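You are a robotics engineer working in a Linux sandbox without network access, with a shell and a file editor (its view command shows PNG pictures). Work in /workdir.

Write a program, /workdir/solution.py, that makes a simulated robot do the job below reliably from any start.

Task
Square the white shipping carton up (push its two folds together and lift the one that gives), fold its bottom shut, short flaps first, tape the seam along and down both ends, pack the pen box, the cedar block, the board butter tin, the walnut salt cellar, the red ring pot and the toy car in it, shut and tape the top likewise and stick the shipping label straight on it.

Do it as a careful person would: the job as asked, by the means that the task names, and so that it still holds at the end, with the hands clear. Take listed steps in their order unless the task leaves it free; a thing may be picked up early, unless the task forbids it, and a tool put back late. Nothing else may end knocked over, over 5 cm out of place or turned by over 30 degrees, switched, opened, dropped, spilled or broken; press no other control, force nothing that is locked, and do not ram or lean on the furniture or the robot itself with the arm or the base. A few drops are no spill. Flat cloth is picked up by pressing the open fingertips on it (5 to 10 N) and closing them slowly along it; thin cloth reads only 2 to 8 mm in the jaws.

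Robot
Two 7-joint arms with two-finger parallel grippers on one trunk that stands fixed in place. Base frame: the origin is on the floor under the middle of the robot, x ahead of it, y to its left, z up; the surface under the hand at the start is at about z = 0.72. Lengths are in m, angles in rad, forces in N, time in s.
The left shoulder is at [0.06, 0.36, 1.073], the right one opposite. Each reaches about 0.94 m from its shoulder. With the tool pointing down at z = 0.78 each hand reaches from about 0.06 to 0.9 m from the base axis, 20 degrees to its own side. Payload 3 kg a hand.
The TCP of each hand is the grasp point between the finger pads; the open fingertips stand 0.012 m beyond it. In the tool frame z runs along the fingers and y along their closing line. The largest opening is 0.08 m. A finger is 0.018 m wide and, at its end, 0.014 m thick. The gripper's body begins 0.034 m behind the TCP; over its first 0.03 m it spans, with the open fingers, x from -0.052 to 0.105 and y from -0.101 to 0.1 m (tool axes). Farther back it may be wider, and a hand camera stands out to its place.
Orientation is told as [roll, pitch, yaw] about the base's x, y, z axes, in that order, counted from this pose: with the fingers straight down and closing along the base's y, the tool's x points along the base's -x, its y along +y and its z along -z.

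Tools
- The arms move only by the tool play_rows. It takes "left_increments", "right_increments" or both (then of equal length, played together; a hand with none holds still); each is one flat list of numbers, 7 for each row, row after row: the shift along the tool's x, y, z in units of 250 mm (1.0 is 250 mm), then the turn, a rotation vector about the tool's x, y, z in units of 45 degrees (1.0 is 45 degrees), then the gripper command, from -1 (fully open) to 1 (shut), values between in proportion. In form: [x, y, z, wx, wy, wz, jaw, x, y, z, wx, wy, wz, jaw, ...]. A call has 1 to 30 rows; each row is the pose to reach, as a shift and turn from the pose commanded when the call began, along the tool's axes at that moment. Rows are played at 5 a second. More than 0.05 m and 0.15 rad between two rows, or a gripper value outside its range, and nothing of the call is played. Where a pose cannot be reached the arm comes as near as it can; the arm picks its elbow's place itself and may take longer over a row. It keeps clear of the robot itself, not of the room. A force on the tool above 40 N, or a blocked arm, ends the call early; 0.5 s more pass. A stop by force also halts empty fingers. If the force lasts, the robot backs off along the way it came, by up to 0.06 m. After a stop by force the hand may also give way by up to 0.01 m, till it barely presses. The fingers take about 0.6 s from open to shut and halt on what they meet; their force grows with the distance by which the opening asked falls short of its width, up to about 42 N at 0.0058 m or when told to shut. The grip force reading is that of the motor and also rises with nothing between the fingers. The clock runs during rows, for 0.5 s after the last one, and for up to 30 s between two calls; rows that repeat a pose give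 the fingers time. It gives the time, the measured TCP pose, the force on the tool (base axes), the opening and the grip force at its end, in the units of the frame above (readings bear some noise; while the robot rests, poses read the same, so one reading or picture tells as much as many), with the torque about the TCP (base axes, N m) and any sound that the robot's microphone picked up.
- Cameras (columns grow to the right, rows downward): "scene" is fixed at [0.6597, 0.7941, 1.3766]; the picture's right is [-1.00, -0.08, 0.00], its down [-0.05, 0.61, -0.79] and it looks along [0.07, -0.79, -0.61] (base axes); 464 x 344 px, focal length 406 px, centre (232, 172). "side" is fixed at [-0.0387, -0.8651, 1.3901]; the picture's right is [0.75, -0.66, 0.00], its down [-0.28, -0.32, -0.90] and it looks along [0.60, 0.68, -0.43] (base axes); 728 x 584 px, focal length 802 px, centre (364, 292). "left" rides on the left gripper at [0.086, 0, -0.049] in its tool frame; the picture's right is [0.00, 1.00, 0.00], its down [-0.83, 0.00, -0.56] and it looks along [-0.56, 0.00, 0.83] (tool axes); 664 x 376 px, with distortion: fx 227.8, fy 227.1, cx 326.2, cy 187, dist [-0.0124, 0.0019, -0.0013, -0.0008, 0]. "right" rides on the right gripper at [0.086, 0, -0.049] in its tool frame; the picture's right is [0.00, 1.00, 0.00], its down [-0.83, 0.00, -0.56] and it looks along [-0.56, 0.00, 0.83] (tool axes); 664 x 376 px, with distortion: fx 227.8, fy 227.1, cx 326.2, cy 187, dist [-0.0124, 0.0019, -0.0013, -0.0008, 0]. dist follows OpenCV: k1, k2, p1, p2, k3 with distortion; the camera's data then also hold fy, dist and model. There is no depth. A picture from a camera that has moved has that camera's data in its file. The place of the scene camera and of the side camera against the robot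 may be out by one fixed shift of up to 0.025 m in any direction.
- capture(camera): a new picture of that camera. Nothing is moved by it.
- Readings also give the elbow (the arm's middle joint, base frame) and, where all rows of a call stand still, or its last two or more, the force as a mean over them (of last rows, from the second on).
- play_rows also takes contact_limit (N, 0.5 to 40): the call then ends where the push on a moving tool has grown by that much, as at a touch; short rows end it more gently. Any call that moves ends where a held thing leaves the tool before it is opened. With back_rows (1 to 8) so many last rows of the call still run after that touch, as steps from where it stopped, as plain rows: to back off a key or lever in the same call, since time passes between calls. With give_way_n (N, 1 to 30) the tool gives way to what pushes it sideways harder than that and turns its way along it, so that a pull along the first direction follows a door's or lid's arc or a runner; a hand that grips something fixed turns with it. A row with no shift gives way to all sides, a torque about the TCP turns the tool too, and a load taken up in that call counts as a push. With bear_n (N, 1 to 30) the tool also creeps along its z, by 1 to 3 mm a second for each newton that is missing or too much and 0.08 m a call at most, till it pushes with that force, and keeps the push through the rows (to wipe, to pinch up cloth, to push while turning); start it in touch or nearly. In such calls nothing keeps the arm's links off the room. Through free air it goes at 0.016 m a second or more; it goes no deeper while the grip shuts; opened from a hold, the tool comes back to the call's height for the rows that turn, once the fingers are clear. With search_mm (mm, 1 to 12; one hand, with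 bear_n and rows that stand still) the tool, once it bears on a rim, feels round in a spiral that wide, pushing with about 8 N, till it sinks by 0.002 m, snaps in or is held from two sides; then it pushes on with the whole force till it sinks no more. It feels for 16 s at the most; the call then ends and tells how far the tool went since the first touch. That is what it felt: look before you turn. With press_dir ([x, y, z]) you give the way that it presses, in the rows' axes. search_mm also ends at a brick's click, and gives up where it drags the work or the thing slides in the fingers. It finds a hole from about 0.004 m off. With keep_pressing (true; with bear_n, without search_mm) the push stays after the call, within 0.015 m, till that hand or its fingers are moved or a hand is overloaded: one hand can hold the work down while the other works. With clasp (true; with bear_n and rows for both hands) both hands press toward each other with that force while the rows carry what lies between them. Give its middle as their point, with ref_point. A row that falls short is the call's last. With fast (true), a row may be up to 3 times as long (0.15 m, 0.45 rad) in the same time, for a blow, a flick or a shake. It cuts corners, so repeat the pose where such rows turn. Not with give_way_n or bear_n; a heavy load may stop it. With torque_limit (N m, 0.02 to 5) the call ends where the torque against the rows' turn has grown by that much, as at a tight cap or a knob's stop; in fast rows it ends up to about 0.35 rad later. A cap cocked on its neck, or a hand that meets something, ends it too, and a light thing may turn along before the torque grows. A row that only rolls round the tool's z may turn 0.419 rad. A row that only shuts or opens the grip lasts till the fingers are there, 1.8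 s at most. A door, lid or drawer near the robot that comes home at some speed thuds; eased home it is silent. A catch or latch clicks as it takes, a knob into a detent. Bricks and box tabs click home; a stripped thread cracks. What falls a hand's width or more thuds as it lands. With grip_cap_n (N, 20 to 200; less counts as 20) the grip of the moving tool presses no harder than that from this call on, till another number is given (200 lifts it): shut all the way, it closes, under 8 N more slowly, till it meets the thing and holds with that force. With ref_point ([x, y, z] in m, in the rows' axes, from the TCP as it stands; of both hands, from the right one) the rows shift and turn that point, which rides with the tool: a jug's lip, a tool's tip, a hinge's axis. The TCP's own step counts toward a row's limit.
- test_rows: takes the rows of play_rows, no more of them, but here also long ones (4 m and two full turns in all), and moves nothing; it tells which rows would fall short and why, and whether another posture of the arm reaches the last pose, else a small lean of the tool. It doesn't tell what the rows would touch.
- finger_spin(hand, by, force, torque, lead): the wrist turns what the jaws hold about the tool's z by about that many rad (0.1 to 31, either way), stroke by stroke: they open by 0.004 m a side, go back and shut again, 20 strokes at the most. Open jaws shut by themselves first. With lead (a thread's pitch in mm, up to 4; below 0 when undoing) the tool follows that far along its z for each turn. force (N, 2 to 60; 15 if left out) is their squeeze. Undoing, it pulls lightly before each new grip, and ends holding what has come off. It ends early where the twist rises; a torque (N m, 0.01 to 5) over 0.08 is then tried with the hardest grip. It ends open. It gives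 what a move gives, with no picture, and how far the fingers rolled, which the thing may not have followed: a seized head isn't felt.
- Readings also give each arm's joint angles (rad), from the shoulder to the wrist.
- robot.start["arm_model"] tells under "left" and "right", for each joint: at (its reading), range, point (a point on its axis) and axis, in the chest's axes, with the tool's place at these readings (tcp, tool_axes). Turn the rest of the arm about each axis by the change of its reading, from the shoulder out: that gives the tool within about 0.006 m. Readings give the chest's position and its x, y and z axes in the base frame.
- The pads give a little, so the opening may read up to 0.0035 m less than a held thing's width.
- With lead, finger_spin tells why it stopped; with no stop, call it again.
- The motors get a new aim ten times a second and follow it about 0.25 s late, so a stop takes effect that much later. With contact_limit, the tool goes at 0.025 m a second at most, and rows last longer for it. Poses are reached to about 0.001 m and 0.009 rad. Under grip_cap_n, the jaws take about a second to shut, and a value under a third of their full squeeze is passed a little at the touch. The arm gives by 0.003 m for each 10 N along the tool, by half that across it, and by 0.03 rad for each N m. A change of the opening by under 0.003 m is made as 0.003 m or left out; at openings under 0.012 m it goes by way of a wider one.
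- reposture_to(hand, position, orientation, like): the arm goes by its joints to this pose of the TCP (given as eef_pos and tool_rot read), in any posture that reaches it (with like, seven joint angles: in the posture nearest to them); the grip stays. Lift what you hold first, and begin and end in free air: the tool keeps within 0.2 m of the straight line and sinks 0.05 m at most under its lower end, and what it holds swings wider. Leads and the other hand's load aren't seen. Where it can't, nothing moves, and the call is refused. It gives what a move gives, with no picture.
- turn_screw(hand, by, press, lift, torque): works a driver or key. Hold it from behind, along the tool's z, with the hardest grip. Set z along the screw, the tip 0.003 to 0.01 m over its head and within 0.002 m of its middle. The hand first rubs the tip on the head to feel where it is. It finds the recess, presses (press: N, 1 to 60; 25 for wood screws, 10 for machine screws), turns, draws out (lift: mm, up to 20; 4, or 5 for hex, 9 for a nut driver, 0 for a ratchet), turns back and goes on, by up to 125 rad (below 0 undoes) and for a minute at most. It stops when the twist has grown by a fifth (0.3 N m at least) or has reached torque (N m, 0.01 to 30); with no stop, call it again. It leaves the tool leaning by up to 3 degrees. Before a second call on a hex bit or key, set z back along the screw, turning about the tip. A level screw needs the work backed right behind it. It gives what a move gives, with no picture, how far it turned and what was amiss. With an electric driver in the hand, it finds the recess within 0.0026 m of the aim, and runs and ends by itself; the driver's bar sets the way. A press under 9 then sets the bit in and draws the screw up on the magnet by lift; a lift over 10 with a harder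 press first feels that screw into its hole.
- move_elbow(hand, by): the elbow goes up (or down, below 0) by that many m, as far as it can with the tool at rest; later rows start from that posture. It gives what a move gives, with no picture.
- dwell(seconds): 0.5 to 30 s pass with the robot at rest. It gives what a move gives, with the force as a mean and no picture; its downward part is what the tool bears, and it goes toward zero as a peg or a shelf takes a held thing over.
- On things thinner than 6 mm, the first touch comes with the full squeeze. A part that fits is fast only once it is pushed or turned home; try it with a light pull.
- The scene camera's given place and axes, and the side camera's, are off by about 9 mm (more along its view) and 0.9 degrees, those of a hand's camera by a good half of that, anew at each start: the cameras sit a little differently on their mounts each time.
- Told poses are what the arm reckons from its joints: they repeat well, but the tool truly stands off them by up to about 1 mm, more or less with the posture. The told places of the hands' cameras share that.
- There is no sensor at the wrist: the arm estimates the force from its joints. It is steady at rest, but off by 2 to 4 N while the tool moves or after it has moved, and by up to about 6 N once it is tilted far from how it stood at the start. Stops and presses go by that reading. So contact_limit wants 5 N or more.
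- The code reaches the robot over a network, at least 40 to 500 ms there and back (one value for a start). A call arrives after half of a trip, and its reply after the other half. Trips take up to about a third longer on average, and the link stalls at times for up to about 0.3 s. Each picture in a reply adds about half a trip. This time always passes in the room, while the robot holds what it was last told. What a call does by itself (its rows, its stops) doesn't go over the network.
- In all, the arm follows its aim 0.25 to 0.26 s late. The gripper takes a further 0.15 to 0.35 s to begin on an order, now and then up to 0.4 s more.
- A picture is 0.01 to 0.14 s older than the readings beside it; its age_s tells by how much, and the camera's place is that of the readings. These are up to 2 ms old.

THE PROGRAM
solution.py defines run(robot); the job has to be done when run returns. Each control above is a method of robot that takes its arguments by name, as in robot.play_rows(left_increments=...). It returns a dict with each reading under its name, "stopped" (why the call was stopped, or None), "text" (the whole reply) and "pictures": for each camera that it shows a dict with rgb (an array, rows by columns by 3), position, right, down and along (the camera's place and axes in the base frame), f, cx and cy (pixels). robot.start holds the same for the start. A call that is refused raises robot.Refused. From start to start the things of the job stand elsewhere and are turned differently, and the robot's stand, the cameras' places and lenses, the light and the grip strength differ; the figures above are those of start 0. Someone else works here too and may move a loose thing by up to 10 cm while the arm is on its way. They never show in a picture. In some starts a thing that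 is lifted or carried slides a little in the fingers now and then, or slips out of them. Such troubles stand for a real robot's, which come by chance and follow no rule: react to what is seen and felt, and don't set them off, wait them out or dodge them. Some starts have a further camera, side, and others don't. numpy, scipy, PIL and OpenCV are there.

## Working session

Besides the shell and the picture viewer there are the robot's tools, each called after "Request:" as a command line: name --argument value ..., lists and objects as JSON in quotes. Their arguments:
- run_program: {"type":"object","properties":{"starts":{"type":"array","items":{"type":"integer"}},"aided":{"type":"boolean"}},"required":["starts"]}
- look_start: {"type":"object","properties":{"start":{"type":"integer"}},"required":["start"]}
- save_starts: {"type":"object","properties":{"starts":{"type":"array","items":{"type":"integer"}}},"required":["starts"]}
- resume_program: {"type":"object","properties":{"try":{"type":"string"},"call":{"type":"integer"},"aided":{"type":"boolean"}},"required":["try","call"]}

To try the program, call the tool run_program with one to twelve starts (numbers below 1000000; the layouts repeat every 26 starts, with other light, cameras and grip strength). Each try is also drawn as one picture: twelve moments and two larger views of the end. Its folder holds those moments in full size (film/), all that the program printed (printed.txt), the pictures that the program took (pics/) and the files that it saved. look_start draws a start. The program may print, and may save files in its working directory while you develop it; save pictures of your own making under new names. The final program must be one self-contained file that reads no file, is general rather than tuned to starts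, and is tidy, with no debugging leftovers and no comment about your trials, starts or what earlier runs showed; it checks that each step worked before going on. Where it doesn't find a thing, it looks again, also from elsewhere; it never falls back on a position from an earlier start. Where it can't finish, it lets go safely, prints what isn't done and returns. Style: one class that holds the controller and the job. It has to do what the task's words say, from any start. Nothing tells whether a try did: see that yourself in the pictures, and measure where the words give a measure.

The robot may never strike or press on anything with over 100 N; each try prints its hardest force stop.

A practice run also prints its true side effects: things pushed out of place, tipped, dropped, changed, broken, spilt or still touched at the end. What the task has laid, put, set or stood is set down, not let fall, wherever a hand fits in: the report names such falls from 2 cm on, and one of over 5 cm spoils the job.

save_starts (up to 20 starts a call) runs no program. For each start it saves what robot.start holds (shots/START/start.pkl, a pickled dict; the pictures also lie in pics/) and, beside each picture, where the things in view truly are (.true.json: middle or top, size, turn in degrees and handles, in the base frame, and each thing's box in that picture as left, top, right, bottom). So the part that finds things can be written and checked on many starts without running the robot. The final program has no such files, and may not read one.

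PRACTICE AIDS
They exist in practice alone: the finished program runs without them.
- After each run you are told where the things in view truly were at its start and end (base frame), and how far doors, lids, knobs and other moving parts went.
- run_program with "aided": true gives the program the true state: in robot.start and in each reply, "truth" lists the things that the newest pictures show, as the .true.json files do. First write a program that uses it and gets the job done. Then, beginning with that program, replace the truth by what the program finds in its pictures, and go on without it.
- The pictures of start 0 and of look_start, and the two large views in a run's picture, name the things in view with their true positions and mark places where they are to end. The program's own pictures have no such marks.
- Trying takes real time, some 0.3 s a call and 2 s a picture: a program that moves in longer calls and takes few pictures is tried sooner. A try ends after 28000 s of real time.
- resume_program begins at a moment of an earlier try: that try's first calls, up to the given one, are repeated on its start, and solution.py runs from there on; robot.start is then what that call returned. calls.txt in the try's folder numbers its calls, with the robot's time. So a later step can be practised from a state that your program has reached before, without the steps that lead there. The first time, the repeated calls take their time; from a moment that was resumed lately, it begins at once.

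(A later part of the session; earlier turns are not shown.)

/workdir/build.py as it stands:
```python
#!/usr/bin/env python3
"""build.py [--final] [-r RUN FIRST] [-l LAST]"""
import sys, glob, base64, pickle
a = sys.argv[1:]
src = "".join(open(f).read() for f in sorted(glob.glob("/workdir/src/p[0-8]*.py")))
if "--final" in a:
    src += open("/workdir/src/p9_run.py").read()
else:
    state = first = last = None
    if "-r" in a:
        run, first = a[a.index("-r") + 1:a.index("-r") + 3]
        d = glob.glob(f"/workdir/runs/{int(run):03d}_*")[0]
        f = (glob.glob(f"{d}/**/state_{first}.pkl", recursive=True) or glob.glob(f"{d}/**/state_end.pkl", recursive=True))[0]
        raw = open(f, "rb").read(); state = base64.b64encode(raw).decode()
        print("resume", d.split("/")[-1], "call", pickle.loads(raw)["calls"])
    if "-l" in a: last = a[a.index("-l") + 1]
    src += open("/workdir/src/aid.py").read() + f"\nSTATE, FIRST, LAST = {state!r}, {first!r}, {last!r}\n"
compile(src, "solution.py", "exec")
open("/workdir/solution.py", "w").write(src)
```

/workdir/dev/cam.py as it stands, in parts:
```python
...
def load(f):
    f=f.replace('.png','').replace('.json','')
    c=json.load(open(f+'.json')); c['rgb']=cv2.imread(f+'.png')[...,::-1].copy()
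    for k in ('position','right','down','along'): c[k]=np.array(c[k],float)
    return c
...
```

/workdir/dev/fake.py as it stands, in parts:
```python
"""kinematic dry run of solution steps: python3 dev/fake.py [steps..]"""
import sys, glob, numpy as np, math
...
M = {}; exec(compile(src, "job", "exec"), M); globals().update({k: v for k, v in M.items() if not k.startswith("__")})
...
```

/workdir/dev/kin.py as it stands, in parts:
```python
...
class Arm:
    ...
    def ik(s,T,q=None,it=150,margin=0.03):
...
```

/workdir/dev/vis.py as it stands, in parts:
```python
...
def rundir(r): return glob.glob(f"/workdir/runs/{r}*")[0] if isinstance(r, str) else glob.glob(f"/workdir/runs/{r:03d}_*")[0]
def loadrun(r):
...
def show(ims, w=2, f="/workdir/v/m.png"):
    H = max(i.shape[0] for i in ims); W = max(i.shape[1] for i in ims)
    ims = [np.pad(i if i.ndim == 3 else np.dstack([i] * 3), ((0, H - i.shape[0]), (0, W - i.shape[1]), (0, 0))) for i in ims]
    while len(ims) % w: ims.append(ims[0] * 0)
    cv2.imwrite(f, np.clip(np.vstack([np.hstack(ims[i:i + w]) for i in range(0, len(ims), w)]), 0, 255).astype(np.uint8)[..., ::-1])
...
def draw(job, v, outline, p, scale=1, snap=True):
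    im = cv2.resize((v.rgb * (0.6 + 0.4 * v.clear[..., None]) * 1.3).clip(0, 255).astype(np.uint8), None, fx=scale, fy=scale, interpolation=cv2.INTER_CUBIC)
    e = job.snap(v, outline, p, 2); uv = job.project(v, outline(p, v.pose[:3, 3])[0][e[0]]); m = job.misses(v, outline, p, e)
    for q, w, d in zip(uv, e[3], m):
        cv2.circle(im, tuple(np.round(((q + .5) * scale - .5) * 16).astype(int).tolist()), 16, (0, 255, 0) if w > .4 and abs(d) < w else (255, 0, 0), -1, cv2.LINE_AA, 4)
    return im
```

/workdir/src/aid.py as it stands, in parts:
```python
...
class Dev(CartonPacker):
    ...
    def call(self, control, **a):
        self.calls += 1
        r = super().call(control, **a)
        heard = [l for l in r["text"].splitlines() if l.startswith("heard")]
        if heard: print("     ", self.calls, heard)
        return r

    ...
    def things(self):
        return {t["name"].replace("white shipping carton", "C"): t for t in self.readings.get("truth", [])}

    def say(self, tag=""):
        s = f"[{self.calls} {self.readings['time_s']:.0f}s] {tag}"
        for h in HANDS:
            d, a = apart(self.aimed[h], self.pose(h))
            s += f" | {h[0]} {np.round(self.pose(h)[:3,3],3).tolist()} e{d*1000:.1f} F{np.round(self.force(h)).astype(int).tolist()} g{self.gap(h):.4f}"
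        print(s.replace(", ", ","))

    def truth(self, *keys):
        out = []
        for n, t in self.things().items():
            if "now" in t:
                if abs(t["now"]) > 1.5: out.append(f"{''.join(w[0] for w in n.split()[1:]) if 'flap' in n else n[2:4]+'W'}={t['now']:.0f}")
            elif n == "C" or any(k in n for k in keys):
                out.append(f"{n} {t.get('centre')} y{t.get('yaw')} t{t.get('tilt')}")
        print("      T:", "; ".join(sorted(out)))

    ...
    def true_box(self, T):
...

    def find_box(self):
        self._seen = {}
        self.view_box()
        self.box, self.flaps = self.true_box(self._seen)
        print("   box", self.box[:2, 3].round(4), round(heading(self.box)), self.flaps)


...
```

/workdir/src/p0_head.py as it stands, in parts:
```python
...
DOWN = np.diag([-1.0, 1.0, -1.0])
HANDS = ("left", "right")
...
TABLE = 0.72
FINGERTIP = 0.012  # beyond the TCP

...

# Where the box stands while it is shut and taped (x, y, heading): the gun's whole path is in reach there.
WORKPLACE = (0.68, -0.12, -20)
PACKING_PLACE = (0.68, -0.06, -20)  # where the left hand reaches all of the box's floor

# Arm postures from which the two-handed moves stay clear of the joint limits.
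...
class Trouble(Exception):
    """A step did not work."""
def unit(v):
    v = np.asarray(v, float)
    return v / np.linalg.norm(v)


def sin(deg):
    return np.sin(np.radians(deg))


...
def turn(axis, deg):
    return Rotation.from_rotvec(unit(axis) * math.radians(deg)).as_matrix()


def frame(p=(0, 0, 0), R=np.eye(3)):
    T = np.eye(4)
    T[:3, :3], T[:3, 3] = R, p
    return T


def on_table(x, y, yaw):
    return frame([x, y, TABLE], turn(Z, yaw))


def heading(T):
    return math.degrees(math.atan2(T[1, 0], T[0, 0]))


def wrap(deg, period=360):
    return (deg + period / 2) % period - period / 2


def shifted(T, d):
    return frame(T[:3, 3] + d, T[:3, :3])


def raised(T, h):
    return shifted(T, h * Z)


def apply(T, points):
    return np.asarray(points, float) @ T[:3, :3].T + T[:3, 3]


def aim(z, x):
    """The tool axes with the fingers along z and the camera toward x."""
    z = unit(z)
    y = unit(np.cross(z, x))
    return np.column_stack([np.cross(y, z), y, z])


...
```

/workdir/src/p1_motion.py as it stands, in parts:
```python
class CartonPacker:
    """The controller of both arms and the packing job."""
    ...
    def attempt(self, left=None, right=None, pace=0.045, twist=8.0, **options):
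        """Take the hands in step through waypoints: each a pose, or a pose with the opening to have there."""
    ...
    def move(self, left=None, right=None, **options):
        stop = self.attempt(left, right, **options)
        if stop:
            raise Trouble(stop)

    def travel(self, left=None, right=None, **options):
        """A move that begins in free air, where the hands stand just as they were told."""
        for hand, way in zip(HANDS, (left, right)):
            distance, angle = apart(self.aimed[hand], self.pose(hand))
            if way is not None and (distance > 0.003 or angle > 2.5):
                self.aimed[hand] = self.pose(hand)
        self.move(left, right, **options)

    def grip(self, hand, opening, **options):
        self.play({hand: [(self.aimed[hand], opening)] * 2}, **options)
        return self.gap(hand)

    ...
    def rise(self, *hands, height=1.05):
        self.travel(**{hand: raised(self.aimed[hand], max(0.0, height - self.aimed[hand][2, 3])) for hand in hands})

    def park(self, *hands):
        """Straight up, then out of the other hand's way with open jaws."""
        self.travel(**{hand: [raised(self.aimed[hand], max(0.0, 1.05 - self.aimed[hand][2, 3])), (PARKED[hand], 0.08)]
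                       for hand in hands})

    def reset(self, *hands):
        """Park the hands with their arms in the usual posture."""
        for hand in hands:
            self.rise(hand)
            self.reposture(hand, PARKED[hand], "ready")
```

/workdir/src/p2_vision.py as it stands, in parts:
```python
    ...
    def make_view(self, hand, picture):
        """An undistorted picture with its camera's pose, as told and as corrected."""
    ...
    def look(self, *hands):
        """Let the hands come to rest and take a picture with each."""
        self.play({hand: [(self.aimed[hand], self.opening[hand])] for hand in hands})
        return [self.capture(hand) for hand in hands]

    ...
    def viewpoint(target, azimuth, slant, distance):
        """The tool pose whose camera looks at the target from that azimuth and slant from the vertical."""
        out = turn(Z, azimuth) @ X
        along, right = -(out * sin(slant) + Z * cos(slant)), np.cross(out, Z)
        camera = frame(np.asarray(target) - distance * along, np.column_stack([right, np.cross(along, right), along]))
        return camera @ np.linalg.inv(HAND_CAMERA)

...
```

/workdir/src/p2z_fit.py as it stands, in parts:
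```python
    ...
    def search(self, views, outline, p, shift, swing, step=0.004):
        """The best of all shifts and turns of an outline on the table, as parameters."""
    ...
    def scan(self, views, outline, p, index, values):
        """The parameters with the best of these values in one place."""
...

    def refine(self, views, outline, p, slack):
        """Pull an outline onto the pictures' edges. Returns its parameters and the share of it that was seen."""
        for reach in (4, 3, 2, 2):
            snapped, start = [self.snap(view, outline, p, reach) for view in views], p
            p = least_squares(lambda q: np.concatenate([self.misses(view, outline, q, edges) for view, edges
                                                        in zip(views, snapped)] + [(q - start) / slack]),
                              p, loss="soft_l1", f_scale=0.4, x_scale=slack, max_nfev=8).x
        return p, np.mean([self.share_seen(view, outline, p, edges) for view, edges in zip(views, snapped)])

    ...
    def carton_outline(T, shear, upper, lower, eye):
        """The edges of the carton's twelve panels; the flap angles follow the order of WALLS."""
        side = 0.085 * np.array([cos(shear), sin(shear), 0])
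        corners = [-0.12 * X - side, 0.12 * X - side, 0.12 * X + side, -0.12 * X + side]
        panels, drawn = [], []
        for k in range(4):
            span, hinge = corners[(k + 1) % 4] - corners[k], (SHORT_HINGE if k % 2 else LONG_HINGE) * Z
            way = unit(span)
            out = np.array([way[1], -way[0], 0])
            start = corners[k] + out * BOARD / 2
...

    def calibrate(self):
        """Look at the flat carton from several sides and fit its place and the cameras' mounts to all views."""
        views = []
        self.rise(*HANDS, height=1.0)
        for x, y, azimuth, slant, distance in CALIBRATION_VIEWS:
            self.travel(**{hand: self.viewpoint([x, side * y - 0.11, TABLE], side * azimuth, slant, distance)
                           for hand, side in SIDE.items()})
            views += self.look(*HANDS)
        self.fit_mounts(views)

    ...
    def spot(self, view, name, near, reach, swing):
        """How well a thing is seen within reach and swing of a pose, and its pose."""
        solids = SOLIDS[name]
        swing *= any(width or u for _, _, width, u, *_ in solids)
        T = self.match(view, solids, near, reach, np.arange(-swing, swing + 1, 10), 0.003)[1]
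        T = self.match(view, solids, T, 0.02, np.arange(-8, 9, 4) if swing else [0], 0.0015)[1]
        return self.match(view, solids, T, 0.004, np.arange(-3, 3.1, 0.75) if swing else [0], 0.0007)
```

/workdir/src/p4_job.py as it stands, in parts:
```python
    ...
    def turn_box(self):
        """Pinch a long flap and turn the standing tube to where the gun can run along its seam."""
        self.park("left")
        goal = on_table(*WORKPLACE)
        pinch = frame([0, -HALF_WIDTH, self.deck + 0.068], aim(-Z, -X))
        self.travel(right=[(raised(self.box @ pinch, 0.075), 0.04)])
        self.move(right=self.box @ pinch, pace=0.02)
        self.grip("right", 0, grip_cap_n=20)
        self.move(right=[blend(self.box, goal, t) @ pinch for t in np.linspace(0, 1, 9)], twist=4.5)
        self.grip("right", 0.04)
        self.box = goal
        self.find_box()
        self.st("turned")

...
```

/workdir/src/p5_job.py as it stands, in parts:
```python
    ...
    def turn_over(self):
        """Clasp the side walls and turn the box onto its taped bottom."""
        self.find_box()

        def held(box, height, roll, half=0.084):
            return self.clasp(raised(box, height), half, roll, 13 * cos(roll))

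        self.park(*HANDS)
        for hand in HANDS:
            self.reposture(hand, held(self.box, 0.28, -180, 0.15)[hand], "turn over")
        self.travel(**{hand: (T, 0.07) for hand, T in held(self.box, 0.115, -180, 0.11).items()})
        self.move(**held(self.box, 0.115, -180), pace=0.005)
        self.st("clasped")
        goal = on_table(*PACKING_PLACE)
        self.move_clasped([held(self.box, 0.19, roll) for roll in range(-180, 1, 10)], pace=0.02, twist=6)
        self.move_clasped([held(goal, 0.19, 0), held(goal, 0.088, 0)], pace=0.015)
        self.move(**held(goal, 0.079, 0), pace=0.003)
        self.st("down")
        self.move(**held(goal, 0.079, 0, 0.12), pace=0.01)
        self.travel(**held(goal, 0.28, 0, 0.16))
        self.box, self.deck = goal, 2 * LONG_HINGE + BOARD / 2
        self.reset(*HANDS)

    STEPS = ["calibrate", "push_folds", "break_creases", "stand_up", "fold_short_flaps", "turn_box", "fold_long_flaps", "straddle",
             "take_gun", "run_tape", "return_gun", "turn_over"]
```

```bash
cd /workdir; python3 - <<'E'
s=open('src/p0_head.py').read()
s=s.replace('''PACKING_PLACE = (0.68, -0.06, -20)  # where the left hand reaches all of the box's floor
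''','''
FLOOR = 0.0075  # of the upright box, above the table
BOARD_TOP = 0.015  # of the order board

# The goods in packing order: width between the jaws, height, row across the box, offset from the jaws toward that
# row's wall, the end to which it is pushed, and how far from the box's middle it ends.
GOODS = {
    "board butter tin": (0.054, 0.026, 1, 0.004, 1, 0.088),
    "walnut salt cellar": (0.055, 0.035, -1, 0.004, 1, 0.088),
    "toy car": (0.041, 0.032, 1, 0.006, -1, 0.091),
    "red ring pot": (0.042, 0.032, -1, 0.002, -1, 0.091),
    "cedar block": (0.042, 0.022, 1, 0.008, 1, 0.037),
    "pen box": (0.04, 0.024, -1, -0.026, 0, 0.015),
}
''')
open('src/p0_head.py','w').write(s)
s=open('src/p5_job.py').read()
s=s.replace("on_table(*PACKING_PLACE)","on_table(*WORKPLACE)")
s=s[:s.index('    STEPS = [')]
open('src/p5_job.py','w').write(s)
s=open('src/p2z_fit.py').read()
s+='''
    def locate(self, hand, name, area, lookouts, hover):
        """Find a thing from one of the lookouts, then from its hover pose until two looks agree."""
        for lookout in lookouts:
            self.travel(**{hand: (lookout, 0.08)})
            score, T = self.spot(self.look(hand)[0], name, area, 0.24, 180)
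            for _ in range(4):
                if score < 0.4:
                    break
                self.travel(**{hand: hover(T)})
                before = T
                score, T = self.spot(self.look(hand)[0], name, before, 0.13, 180)
                self.dbg(name, score, T)
                if score >= 0.4 and np.linalg.norm(T[:3, 3] - before[:3, 3]) < 0.015:
                    return T
        raise Trouble(f"the {name} cannot be found")

    def find_gun(self):
        self.rise("right")
        lookouts = [frame([0.70, -0.45, 1.0], DOWN), frame([0.62, -0.36, 1.08], DOWN), self.viewpoint([0.76, -0.46, TABLE], -110, 35, 0.36)]
        self.gun = self.locate("right", "tape gun", on_table(0.75, -0.45, 0), lookouts,
                               lambda T: T @ frame([-0.01, 0, 0.21], DOWN))
'''
open('src/p2z_fit.py','w').write(s)
open('src/p6_job.py','w').write('''    # ------------------------------------------------------------------ packing

    @staticmethod
    def over_good(good, row, offset, height, lean=None):
        """The left hand over a good, jaws across it; far from the shoulder it leans outward to reach."""
        yaw = 90 * row + wrap(heading(good) - 90, 180)
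        R = turn(Z, yaw) @ DOWN
        place = good[:3, 3] + offset * R[:, 0] + height * Z
        if lean is None:
            lean = np.interp(np.linalg.norm(place[:2] - SHOULDER), [0.765, 0.8, 0.83], [0, 8, 18])
        return frame(place, turn(R[:, 0], row * lean) @ R)

    def find_good(self, name):
        row = GOODS[name][2]
        facing = turn(Z, 90 * row) @ DOWN
        lookouts = [frame([0.76, 0.22, 0.98], facing), frame([0.62, 0.22, 1.02], DOWN), frame([0.70, 0.10, 1.05], DOWN)]

        def hover(good):
            return frame(np.minimum(good[:3, 3], [0.82, 1, 1]) + [0, 0.03 * row, 0.15], facing)

        good = self.locate("left", name, raised(on_table(0.77, 0.22, -90), BOARD_TOP), lookouts, hover)
        return good

    def draw_nearer(self, good, name):
        """Press the farther fingertip on a good that lies beyond reach and drag it toward the robot."""
        height, row = GOODS[name][1:3]
        lean = 12
        over = self.over_good(good, row, 0, height, lean)
        outward = unit(over[:3, 1] * over[0, 1] * [1, 1, 0])
        fingertip = FINGERTIP * over[:3, 2] + 0.04 * over[:3, 1] * np.sign(over[0, 1])
        touch = shifted(over, -fingertip - 0.012 * outward)
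        self.travel(left=[(raised(touch, 0.06), 0.08), raised(touch, 0.008)])
        self.move(left=raised(touch, -0.0025), pace=0.003)
        self.st("pressing")
        self.move(left=shifted(self.aimed["left"], (0.80 - good[0, 3]) * outward), pace=0.006)
        self.st("drawn", name)
        self.move(left=raised(self.aimed["left"], 0.1))

    def pick(self, name):
        width, _, row, offset = GOODS[name][:4]
        good = self.find_good(name)
        if np.linalg.norm(good[:2, 3] - SHOULDER) > 0.81:
            self.draw_nearer(good, name)
            good = self.find_good(name)
        grasp = self.over_good(good, row, offset, 0.016)
        grasp = raised(grasp, 0.04 * abs(grasp[2, 1]))
        self.travel(left=[(raised(grasp, 0.08), width + 0.016), raised(grasp, 0.035)])
        self.move(left=grasp, contact_limit=10)
        self.grip("left", 0, grip_cap_n=20)
        self.move(left=raised(grasp, 0.02), pace=0.007)
        self.move(left=raised(grasp, 0.22), pace=0.03)
        self.say("picked")
        return grasp[2, 3] - good[2, 3]

    def stow(self, name, held_at):
        """Set a good down in the box. The hand fits only in the middle, so a finger's back pushes it to its end."""
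        width, height, row, _, end, goal = GOODS[name]

        def at(along, z, lean=0):
            way = end or -1
            return self.box @ frame([way * along, row * 0.026, FLOOR + z], turn(Y, -way * lean) @ aim(-Z, -row * Y))

        self.travel(left=[at(0, 0.245), at(0, 0.215)], pace=0.03)
        self.move(left=[at(0, 0.06), at(0.015, held_at + 0.012)], contact_limit=12)
        self.attempt(left=at(0.015, held_at - 0.001), contact_limit=7)
        self.st("down", name)
        self.grip("left", width + 0.008)
        if end:
            lean, reach = (13, 0.027) if width > 0.05 else (7, 0.021)
            self.move(left=at(reach, 0.015 + 0.046 * sin(lean), lean), pace=0.004, twist=3)
            self.st("leant", name)
            self.move(left=[(at(reach - 0.003, 0.02 + 0.046 * sin(lean), lean), width + 0.016),
                            at(reach - 0.003, height + 0.018 + 0.046 * sin(lean), lean)], pace=0.01)
            self.move(left=(at(-reach, height + 0.02, -lean), 0), pace=0.012, twist=6)
            self.move(left=at(-reach, height + 0.005, -lean), contact_limit=8)
            self.st("behind", name)
            face = goal - width / 2 - 0.018
            self.move(left=[at(-0.008, 0.018), at(min(face, 0.014), 0.018)], pace=0.004, twist=3)
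            self.move(left=[(self.aimed["left"], opening) for opening in np.linspace(0, 2 * max(face - 0.014, 0), 8)])
            self.st("pushed", name)
            self.move(left=(at(0, 0.02), 0.01), pace=0.01)
        self.move(left=[raised(self.aimed["left"], 0.04), at(0, 0.08), at(0, 0.25)], pace=0.025)

    def pack(self):
        for name in GOODS:
            self.stow(name, self.pick(name))
            self.check_box()
        self.park("left")

    STEPS = ["calibrate", "push_folds", "break_creases", "stand_up", "fold_short_flaps", "turn_box", "fold_long_flaps",
             "straddle", "take_gun", "run_tape", "return_gun", "turn_over", "pack"]
''')
s=open('src/p0_head.py').read()
s=s.replace("FINGERTIP = 0.012","SHOULDER = np.array([0.06, 0.36])  # the left one\nFINGERTIP = 0.012")
open('src/p0_head.py','w').write(s)
s=open('dev/fake.py').read()
s=s.replace("    gs = st\n","    gs = say = dbg = check_box = st\n    def spot(s, v, name, *a): return 1, raised(on_table(*s.goods[name]), .015)\n    goods = {'pen box': (.929, .218, -93), 'cedar block': (.759, .184, -97), 'board butter tin': (.85, .271, -94), 'walnut salt cellar': (.844, .177, -94), 'red ring pot': (.765, .278, -94), 'toy car': (.687, .233, -90)}\n    def draw_nearer(s, g, n): super().draw_nearer(g, n); s.goods = {**s.goods, n: (.8, *s.goods[n][1:])}\n")
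open('dev/fake.py','w').write(s)
E
cat > dev/wp.py <<'E'
import sys; sys.path.insert(0,'/workdir/dev')
from fake import *
import fake, itertools
class F(Fake):
    def play(s, rows, **o):
        for h, path in rows.items():
            A = kin.ARM[h]
            for T, g in path[::-1][::2][::-1]:
                s.q[h], (d, a) = A.ik(T, s.q[h], it=30); s.worst=max(s.worst,d+.1*a)
                m = np.minimum(s.q[h] - A.lo, A.hi - s.q[h]); m[3]=min(m[3],s.q[h][3]-.4)
                if m.min()<s.mm: s.mm=m.min(); s.j=h[0]+str(int(m.argmin())+1)
                s.aimed[h], s.opening[h] = T, g
    def st_all(s):
        for n in ('board butter tin','walnut salt cellar','toy car','red ring pot'):
            s.travel(left=frame([.7,.2,.97],turn(Z,90*GOODS[n][2])@DOWN)); s.stow(n,.016)
for x,y,a in eval(sys.argv[1]):
    fake.M['WORKPLACE']=(x,y,a); out=''
    f=F(); f.tube=on_table(.68,-.055,0); f.shear=75
    def step(n,*pre):
        global out
        for p in pre: getattr(f,p)()
        f.worst=0; f.mm=9; getattr(f,n)(); out+=f" {n[-6:]}:{f.worst*1000:.0f}/{f.mm:.2f}{f.j}"
    f.worst=0;f.mm=9
    step('stand_up'); step('fold_short_flaps'); step('turn_box'); step('fold_long_flaps'); step('run_tape','straddle','take_gun'); step('turn_over','return_gun'); step('st_all'); f.reset('left'); step('fold_short_flaps'); step('fold_long_flaps'); step('run_tape','straddle','take_gun')
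    print(x,y,a,out)
E
time python3 dev/wp.py "itertools.product((.665,.68),(-.055,-.08),(-10,-14))" | grep -v REPOS; python3 - <<'E'
import pickle
for s in range(0,26,3):
    st=pickle.load(open(f'/workdir/shots/{s}/start.pkl','rb')); print(st['chest position'],st['chest axes'][0],end=';')
E
```

```text
0.665 -0.055 -10  and_up:0/0.29l7 _flaps:0/0.62r4 rn_box:3/0.03r7 _flaps:0/0.84r4 n_tape:0/0.19r5 n_over:0/0.67r4 st_all:310/0.03l7 _flaps:0/0.37r4 _flaps:0/0.71r4 n_tape:0/0.22r5
0.665 -0.055 -14  and_up:0/0.29l7 _flaps:0/0.62r4 rn_box:3/0.03r7 _flaps:0/0.82r4 n_tape:0/0.03r5 n_over:0/0.63l2 st_all:309/0.03l7 _flaps:0/0.43r4 _flaps:0/0.71r4 n_tape:0/0.09r5
0.665 -0.08 -10  and_up:0/0.28l7 _flaps:0/0.67r4 rn_box:1/0.03r7 _flaps:0/0.82r4 n_tape:0/0.17r4 n_over:0/0.66l2 st_all:310/0.03l7 _flaps:0/0.51r4 _flaps:0/0.70r4 n_tape:0/0.21r4
0.665 -0.08 -14  and_up:0/0.28l7 _flaps:0/0.67r4 rn_box:1/0.03r7 _flaps:0/0.81r4 n_tape:0/0.10r5 n_over:0/0.62l2 st_all:309/0.03l7 _flaps:0/0.55r4 _flaps:0/0.70r4 n_tape:0/0.13r5
0.68 -0.055 -10  and_up:0/0.26l7 _flaps:0/0.48r4 rn_box:0/0.03r7 _flaps:0/0.86l4 n_tape:0/0.20r4 n_over:0/0.65l2 st_all:310/0.03l7 _flaps:8/0.18r4 _flaps:0/0.76r4 n_tape:0/0.24r4
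0.68 -0.055 -14  and_up:0/0.26l7 _flaps:0/0.48r4 rn_box:0/0.03r7 _flaps:0/0.84l4 n_tape:0/0.07r5 n_over:0/0.58l2 st_all:309/0.03l7 _flaps:431/-0.27r4 _flaps:377/-0.27r4 n_tape:697/-0.27r4
0.68 -0.08 -10  and_up:0/0.25l7 _flaps:0/0.64r4 rn_box:0/0.03r7 _flaps:0/0.77l4 n_tape:0/0.21r4 n_over:0/0.63l2 st_all:310/0.03l7 _flaps:0/0.26r4 _flaps:0/0.75r4 n_tape:0/0.25r4
0.68 -0.08 -14  and_up:0/0.25l7 _flaps:0/0.64r4 rn_box:0/0.03r7 _flaps:0/0.74l4 n_tape:0/0.13r5 n_over:0/0.57l2 st_all:309/0.03l7 _flaps:0/0.34r4 _flaps:0/0.75r4 n_tape:0/0.17r5
[-0.0001, -0.0001, 1.0731] [1.0, 0.0004, 0.0];[-0.0, -0.0, 1.0731] [1.0, 0.0004, 0.0];[0.0001, -0.0, 1.073] [1.0, 0.0004, 0.0];[0.0, 0.0002, 1.073] [1.0, 0.0, 0.0];[0.0, 0.0, 1.0731] [1.0, 0.0004, 0.0];[-0.0001, 0.0001, 1.073] [1.0, 0.0, 0.0];[0.0001, 0.0, 1.0729] [1.0, 0.0004, 0.0];[-0.0001, 0.0002, 1.0731] [1.0, 0.0, 0.0];[-0.0002, 0.0002, 1.0729] [1.0, 0.0004, 0.0];
real	0m21.840s
user	0m21.829s
sys	0m0.074s
```

```bash
cd /workdir; python3 - <<'E'
s=open('src/p0_head.py').read()
s=s.replace("WORKPLACE = (0.68, -0.12, -20)","WORKPLACE = (0.678, -0.078, -10)")
open('src/p0_head.py','w').write(s)
s=open('src/p6_job.py').read()
s=s.replace('''lookouts = [frame([0.76, 0.22, 0.98], facing), frame([0.62, 0.22, 1.02], DOWN), frame([0.70, 0.10, 1.05], DOWN)]''','''lookouts = [frame([0.72, 0.22, 0.98], DOWN), frame([0.62, 0.3, 1.05], DOWN), frame([0.70, 0.10, 1.05], DOWN)]''')
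s=s.replace('''        good = self.locate("left", name, raised(on_table(0.77, 0.22, -90), BOARD_TOP), lookouts, hover)
        return good
''','''        return self.locate("left", name, raised(on_table(0.77, 0.22, -90), BOARD_TOP), lookouts, hover)
''')
open('src/p6_job.py','w').write(s)
s=open('src/aid.py').read()
a=s.index('    def find_gun(self):'); b=s.index('    def find_box(self):')
s=s[:a]+'''    def dbg(self, name, score, T):
        t = self._seen.get("red tape gun" if name == "tape gun" else name)
        print("   spot", name, round(float(score), 2), T[:2, 3].round(4), round(heading(T), 1), t and (t["centre"][:2], t["yaw"]))

    def check_box(self):
        self._seen = {}
        self.travel(right=(self.viewpoint(self.box[:3, 3] + Z * 0.1, -105, 38, 0.36), 0.08))
        self.look(*HANDS); self.call("capture", camera="scene"); self._seen.update(self.things())
        self.box, self.flaps = self.true_box(self._seen)
        print("   box", self.box[:2, 3].round(4), round(heading(self.box)), self.flaps)

'''+s[b:]
s=s.replace('''            elif n == "C" or any(k in n for k in keys):
''','''            elif n in GOODS and n in keys and hasattr(self, "box"):
                out.append(f"{n.split()[-1]} {apply(np.linalg.inv(self.box), t['centre']).round(3).tolist()} y{t.get('yaw')} t{t.get('tilt')}")
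            elif n == "C" or any(k in n for k in keys):
''')
open('src/aid.py','w').write(s)
E
python3 dev/fake.py 2>&1 | grep -v tight; python3 build.py -l turn_over
```

```text
== calibrate
== push_folds
== break_creases
== stand_up
== fold_short_flaps
== turn_box
== fold_long_flaps
== straddle
== take_gun
== run_tape
== return_gun
== turn_over
== pack
```

Request:
run_program --starts '[1]' --aided true

```text
start 1: the program crashed; ended at 21 s after 18 calls; force stops 0; side effects: none; picture: runs/043_start1/film.png
truly, at the start (base frame, m): white shipping carton middle [0.728, -0.021, 0.722], turned -104.0 degrees; pen box middle [0.925, 0.225, 0.747], turned -89.0 degrees; white shipping carton inside top [0.685, -0.01, 0.808], turned -104.0 degrees; cedar block middle [0.758, 0.182, 0.746], turned -93.0 degrees; board butter tin middle [0.843, 0.273, 0.748], turned -90.0 degrees; walnut salt cellar middle [0.843, 0.179, 0.753], turned -90.0 degrees; red ring pot middle [0.758, 0.276, 0.752], turned -90.0 degrees; toy car middle [0.683, 0.227, 0.752], turned -86.0 degrees; shipping label middle [0.926, -0.286, 0.795], turned -102.0 degrees; white shipping carton back bottom flap middle [0.596, -0.162, 0.732], turned to 0.0 degrees (shut 90.0, open 0.0); white shipping carton right bottom flap middle [0.591, -0.197, 0.725], turned to -0.0 degrees (shut 90.0, open 0.0); white shipping carton back wall middle [0.687, -0.185, 0.732], turned to 178.0 degrees (shut 90.0, open 0.0); white shipping carton front bottom flap middle [0.637, 0.002, 0.722], turned to 0.0 degrees (shut 90.0, open 0.0); white shipping carton right wall middle [0.678, -0.22, 0.725], turned to 2.0 degrees (shut 90.0, open 0.0); white shipping carton left bottom flap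 middle [0.65, 0.036, 0.729], turned to 0.0 degrees (shut 90.0, open 0.0); order board middle [0.803, 0.226, 0.727], turned -90.0 degrees
truly, at the end (base frame, m): pen box middle [0.925, 0.225, 0.747], turned -89.0 degrees; white shipping carton inside top [0.685, -0.01, 0.808], turned -104.0 degrees; cedar block middle [0.758, 0.182, 0.746], turned -93.0 degrees; board butter tin middle [0.843, 0.273, 0.748], turned -90.0 degrees; walnut salt cellar middle [0.843, 0.179, 0.753], turned -90.0 degrees; red ring pot middle [0.758, 0.276, 0.752], turned -90.0 degrees; toy car middle [0.683, 0.227, 0.752], turned -86.0 degrees; shipping label middle [0.926, -0.286, 0.795], turned -102.0 degrees; white shipping carton left bottom flap middle [0.65, 0.036, 0.729], turned to 0.0 degrees (shut 90.0, open 0.0); white shipping carton right wall middle [0.678, -0.22, 0.725], turned to 2.0 degrees (shut 90.0, open 0.0); white shipping carton front bottom flap middle [0.637, 0.002, 0.722], turned to 0.0 degrees (shut 90.0, open 0.0); white shipping carton left wall middle [0.737, 0.013, 0.729], turned to 2.0 degrees (shut 90.0, open 0.0); white shipping carton back wall middle [0.687, -0.185, 0.732], turned to 178.0 degrees (shut 90.0, open 0.0); white shipping carton right top flap middle [0.765, -0.241, 0.725], turned to -0.0 degrees (shut 90.0, open 0.0); white shipping carton right bottom flap middle [0.591, -0.197, 0.725], turned to -0.0 degrees (shut 90.0, open 0.0); white shipping carton back top flap middle [0.778, -0.208, 0.732], turned to 0.0 degrees (shut 90.0, open 0.0)
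truly, parts that move: white shipping carton back bottom flap turns from 90 (shut) to 0 (open) degrees: 0 at the start, 0 to 0 on the way, 0 at the end; white shipping carton right bottom flap turns from 90 (shut) to 0 (open) degrees: -0 at the start, -0 to -0 on the way, -0 at the end; white shipping carton back wall turns from 90 (shut) to 0 (open) degrees: 178 at the start, 178 to 178 on the way, 178 at the end; white shipping carton front bottom flap turns from 90 (shut) to 0 (open) degrees: 0 at the start, 0 to 0 on the way, 0 at the end; white shipping carton right wall turns from 90 (shut) to 0 (open) degrees: 2 at the start, 2 to 2 on the way, 2 at the end; white shipping carton left bottom flap turns from 90 (shut) to 0 (open) degrees: 0 at the start, 0 to 0 on the way, 0 at the end; white shipping carton left wall turns from 90 (shut) to 0 (open) degrees: 2 at the start, 2 to 2 on the way, 2 at the end; white shipping carton right top flap turns from 90 (shut) to 0 (open) degrees: -0 at the start, -0 to -0 on the way, -0 at the end
== calibrate call=0 t=0 real=0
   flat [ 0.7288 -0.0204] -14.3 2.1 {'left': array([4.8532505 , 0.08928189, 0.13143393], dtype=float32), 'right': array([4.929413  , 0.07041083, 0.11299201], dtype=float32)} [0.728, -0.021, 0.722] -104.0
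   cal left [-2.2 -1.7  4.6] [ 0.2  -0.04  0.14]
   cal right [-0.1 -4.5  1.8] [-0.03 -0.41  0.13]
== push_folds call=17 t=16 real=22
Traceback (most recent call last):
  File "solution.py", line 1069, in run
    getattr(job, name)()
    ~~~~~~~~~~~~~~~~~~^^
  File "solution.py", line 596, in push_folds
    self.find_flat()
    ~~~~~~~~~~~~~~^^
  File "solution.py", line 991, in find_flat
    T = self.things(); t = T["C"]
                           ~^^^^^
KeyError: 'C'
```

```bash
cd /workdir; for r in 036 037 038 039; do ls runs/${r}_start1 | grep -c view_; ls runs/${r}_start1/pics | grep -E "(left|right).png" | tr '\n' ' '; echo; grep -E "box|==|T:" runs/${r}_start1/printed.txt | cut -c1-170 | head -24; done
```

```text
0
000_left.png 000_right.png 018_left.png 031_left.png 056_left.png 057_right.png 078_left.png 079_right.png 091_left.png 092_right.png 
== push_folds call=0 t=0 real=0
      T: C [0.693, -0.055, 0.722] y-91.0 t0; baW=178; leW=2; riW=2
== break_creases call=10 t=22 real=29
      T: C [0.693, -0.059, 0.722] y-90.0 t0; baW=170; riW=10
      T: C [0.694, -0.054, 0.722] y-89.0 t0; baW=45; riW=135
      T: C [0.694, -0.054, 0.722] y-89.0 t0; baW=107; riW=73
== stand_up call=27 t=49 real=60
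      T: C [0.695, -0.06, 0.722] y-89.0 t0; baW=104; leW=76; riW=76
      T: C [0.59, -0.12, 0.857] y-92.0 t90; baW=88; leW=92; riW=92
== fold_short_flaps call=42 t=83 real=90
   box [ 0.676  -0.1215] -91 {(1, 0): -0.0, (-1, 0): 0.0, (0, 1): 0.0, (0, -1): 0.0}
      T: C [0.582, -0.153, 0.856] y-89.0 t90; baW=92; rbf=109; riW=88
      T: C [0.582, -0.156, 0.886] y-91.0 t91; baW=92; btf=2; lbf=110; leW=88
   box [ 0.668 -0.193] -90 {(1, 0): 56.3, (-1, 0): 57.6, (0, 1): -0.4, (0, -1): -0.6}
      T: C [0.581, -0.193, 0.856] y-90.0 t90; lbf=58; leW=87; rbf=56; riW=87
== turn_box call=64 t=126 real=127
   box [ 0.6835 -0.122 ] -20 {(1, 0): 56.3, (-1, 0): 57.6, (0, 1): -0.4, (0, -1): -0.3}
      T: C [0.65, -0.202, 0.856] y-20.0 t90; baW=93; lbf=58; leW=87; rbf=56
== fold_long_flaps call=75 t=150 real=148
      T: C [0.65, -0.202, 0.856] y-20.0 t90; baW=93; lbf=58; leW=87; rbf=56; riW=87
== end call=77 t=157 real=152
0

0
060_left.png 061_right.png 082_left.png 083_right.png 095_left.png 096_right.png 
== fold_short_flaps call=42 t=83 real=0
   box [ 0.675  -0.1215] -91 {(1, 0): -0.0, (-1, 0): 0.0, (0, 1): 0.0, (0, -1): 0.0}
      T: C [0.584, -0.119, 0.856] y-89.0 t90; baW=92; rbf=124; riW=88
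      T: C [0.585, -0.118, 0.856] y-90.0 t90; baW=92; lbf=123; leW=88; rbf=84
   box [ 0.672 -0.118] -90 {(1, 0): 65.0, (-1, 0): 64.7, (0, 1): -0.3, (0, -1): -0.6}
      T: C [0.585, -0.118, 0.856] y-90.0 t90; lbf=65; leW=88; rbf=65; riW=88
== turn_box call=64 t=125 real=36
   box [ 0.683  -0.1215] -20 {(1, 0): 65.0, (-1, 0): 64.6, (0, 1): -0.3, (0, -1): -0.2}
      T: C [0.65, -0.202, 0.856] y-20.0 t90; baW=93; lbf=65; leW=87; rbf=65
== fold_long_flaps call=75 t=149 real=58
      T: C [0.65, -0.202, 0.856] y-20.0 t90; baW=93; lbf=65; leW=87; rbf=65; riW=87
== end call=78 t=156 real=63
0
060_left.png 061_right.png 082_left.png 083_right.png 095_left.png 096_right.png 114_left.png 115_right.png 122_right.png 
== fold_short_flaps call=42 t=83 real=0
   box [ 0.675 -0.12 ] -91 {(1, 0): -0.0, (-1, 0): 0.0, (0, 1): 0.0, (0, -1): 0.0}
      T: C [0.586, -0.118, 0.856] y-90.0 t90; baW=92; rbf=124; riW=88
      T: C [0.588, -0.116, 0.856] y-90.0 t90; baW=92; btf=2; lbf=124; leW=88; rbf=84
   box [ 0.6755 -0.119 ] -90 {(1, 0): 65.0, (-1, 0): 65.2, (0, 1): -0.0, (0, -1): -0.2}
      T: C [0.589, -0.115, 0.856] y-90.0 t90; baW=92; lbf=65; leW=88; rbf=65; riW=88
== turn_box call=64 t=118 real=33
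   box [ 0.68   -0.1205] -20 {(1, 0): 65.0, (-1, 0): 65.1, (0, 1): -0.0, (0, -1): -0.1}
      T: C [0.647, -0.201, 0.856] y-20.0 t90; baW=92; lbf=65; leW=88; rbf=65; riW=88
== fold_long_flaps call=75 t=139 real=53
      T: C [0.651, -0.203, 0.856] y-21.0 t90; baW=92; lbf=90; leW=88; rbf=90; riW=88
      T: C [0.651, -0.202, 0.856] y-21.0 t90; baW=92; fbf=90; lbf=90; leW=88; rbf=90; riW=88
   box [ 0.686 -0.124] -21 {(1, 0): 87.1, (-1, 0): 86.7, (0, 1): 44.7, (0, -1): 39.7}
      T: C [0.655, -0.205, 0.856] y-21.0 t90; baW=90; bbf=45; fbf=40; lbf=87; leW=90; rbf=87; riW=90
== straddle call=92 t=173 real=88
== take_gun call=94 t=181 real=94ls: cannot access 'runs/037_start1/pics': No such file or directory
```

```bash
cd /workdir; python3 - <<'E'
s=open('src/p2z_fit.py').read()
s=s.replace('''    def calibrate(self):''','''    def fit_carton(self, views, outline, p, angles, slack):
        """Fit the carton near where it is expected, else anywhere around; angles lists the values to try."""
        for shift, swing, step in ((0.024, 6, 0.004), (0.12, 30, 0.006)):
            q = self.search(views, outline, p, shift, swing, step)
            q = self.refine(views, outline, q, np.r_[slack[:3], np.full(len(p) - 3, 0.5)], (4,))[0]
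            for index, values in angles.items():
                q = self.scan(views, outline, q, index, values)
            q, share = self.refine(views, outline, q, slack)
            self.dbg2(q, share)
            if share > 0.55:
                return q
        raise Trouble("the carton cannot be seen")

    def see_tube(self, views, angles):
        p = np.r_[self.tube[:2, 3], heading(self.tube), self.shear]
        p = self.fit_carton(views, self.lying_outline, p, {3: angles}, np.array([0.01, 0.01, 3, 5]))
        self.tube, self.shear = on_table(*p[:3]), p[3]

    def see_box(self, views):
        p = np.r_[self.box[:2, 3], heading(self.box), 90, [self.flaps[flap] for flap in FLAPS]]
        angles = {3: np.arange(80, 101, 2), **{index: np.arange(-12, 100, 3) for index in (4, 6, 5, 7)}}
        p = self.fit_carton(views, self.standing_outline, p, angles, np.array([0.01, 0.01, 3] + [5] * 5))
        self.box, self.shear, self.flaps = on_table(*p[:3]), p[3], dict(zip(FLAPS, p[4:]))

    def calibrate(self):''')
s=s.replace("def refine(self, views, outline, p, slack):","def refine(self, views, outline, p, slack, reaches=(4, 3, 2, 2)):").replace('''        for reach in (4, 3, 2, 2):
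            snapped, start''','''        for reach in reaches:
            snapped, start''').replace("follow the order of WALLS","follow the order of FLAPS")
open('src/p2z_fit.py','w').write(s)
s=open('src/p0_head.py').read()
s=s.replace("\n# Where the box stands","FLAPS = [(0, -1), (1, 0), (0, 1), (-1, 0)]  # each is named by the way from the box's middle to its wall\n\n# Where the box stands")
open('src/p0_head.py','w').write(s)
E
cat > dev/boxtest.py <<'E'
import sys; sys.path.insert(0,'/workdir/dev')
from vis import *
import json
job,_=loadrun(43); CartonPacker.dbg2=lambda s,q,sh: print('   ',q.round(4),round(sh,2))
def V(r,n):
    f=glob.glob(f'{rundir(r)}/pics/{n:03d}_*.png')[0]; d=json.load(open(f[:-4]+'.json')); d['rgb']=cv2.imread(f)[...,::-1]
    return job.make_view(f.split('_')[-1][:-4],d)
ims=[]
for r,ns,tube,sh,ang in((36,[18],(.68,-.055,0),10,np.arange(2,40,2)),(36,[31],(.693,-.059,0),80,np.arange(40,110,3))):
    vs=[V(r,n) for n in ns]; job.tube=on_table(*tube); job.shear=sh; t=time.time(); job.see_tube(vs,ang); print(time.time()-t)
    ims+=[draw(job,v,job.lying_outline,np.r_[job.tube[:2,3],heading(job.tube),job.shear]) for v in vs]
job.deck=.187
for r,ns,box,fl in((39,[60,61],(.68,-.12,-90),[0,0,0,0]),(39,[82,83],(.68,-.12,-90),[0,60,0,60]),(36,[78,79],(.68,-.12,-90),[0,65,0,65]),(39,[95,96],(.68,-.12,-20),[0,65,0,65]),(39,[114,115],(.68,-.12,-20),[42,87,42,87])):
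    vs=[V(r,n) for n in ns]; job.box=on_table(*box); job.flaps=dict(zip(FLAPS,fl)); t=time.time(); job.see_box(vs); print(time.time()-t)
    if ns[0] in(82,114): ims+=[draw(job,v,job.standing_outline,np.r_[job.box[:2,3],heading(job.box),job.shear,list(job.flaps.values())]) for v in vs]
show(ims,2)
E
python3 dev/boxtest.py
```

```text
    [ 0.6932 -0.0592  0.0598 10.4506] 1.0
0.2003786563873291
    [ 0.6933 -0.0544  0.5841 73.145 ] 0.84
0.27467775344848633
    [  0.6748  -0.12   -90.9522  90.7178   0.8156   0.5861   0.2205   1.1056] 0.82
0.8196072578430176
    [  0.6758  -0.1192 -90.5593  87.7768  -0.3628  65.6301   0.5509  65.0819] 0.85
0.8164372444152832
    [  0.6714  -0.1225 -92.6105  89.2697  -1.4371  67.3017   0.2124 100.3044] 0.29
    [  0.668   -0.198  -90.579   87.2769  -0.9853  48.2884   0.6724  58.4848] 0.76
2.4076313972473145
    [  0.6795  -0.1213 -19.8768  87.0891   0.4539  66.2396   0.3722  64.3692] 0.83
0.8285789489746094
    [  0.6863  -0.1249 -20.3533  89.2418  38.4496  87.6554  44.6506  86.0217] 0.83
0.7992568016052246
```

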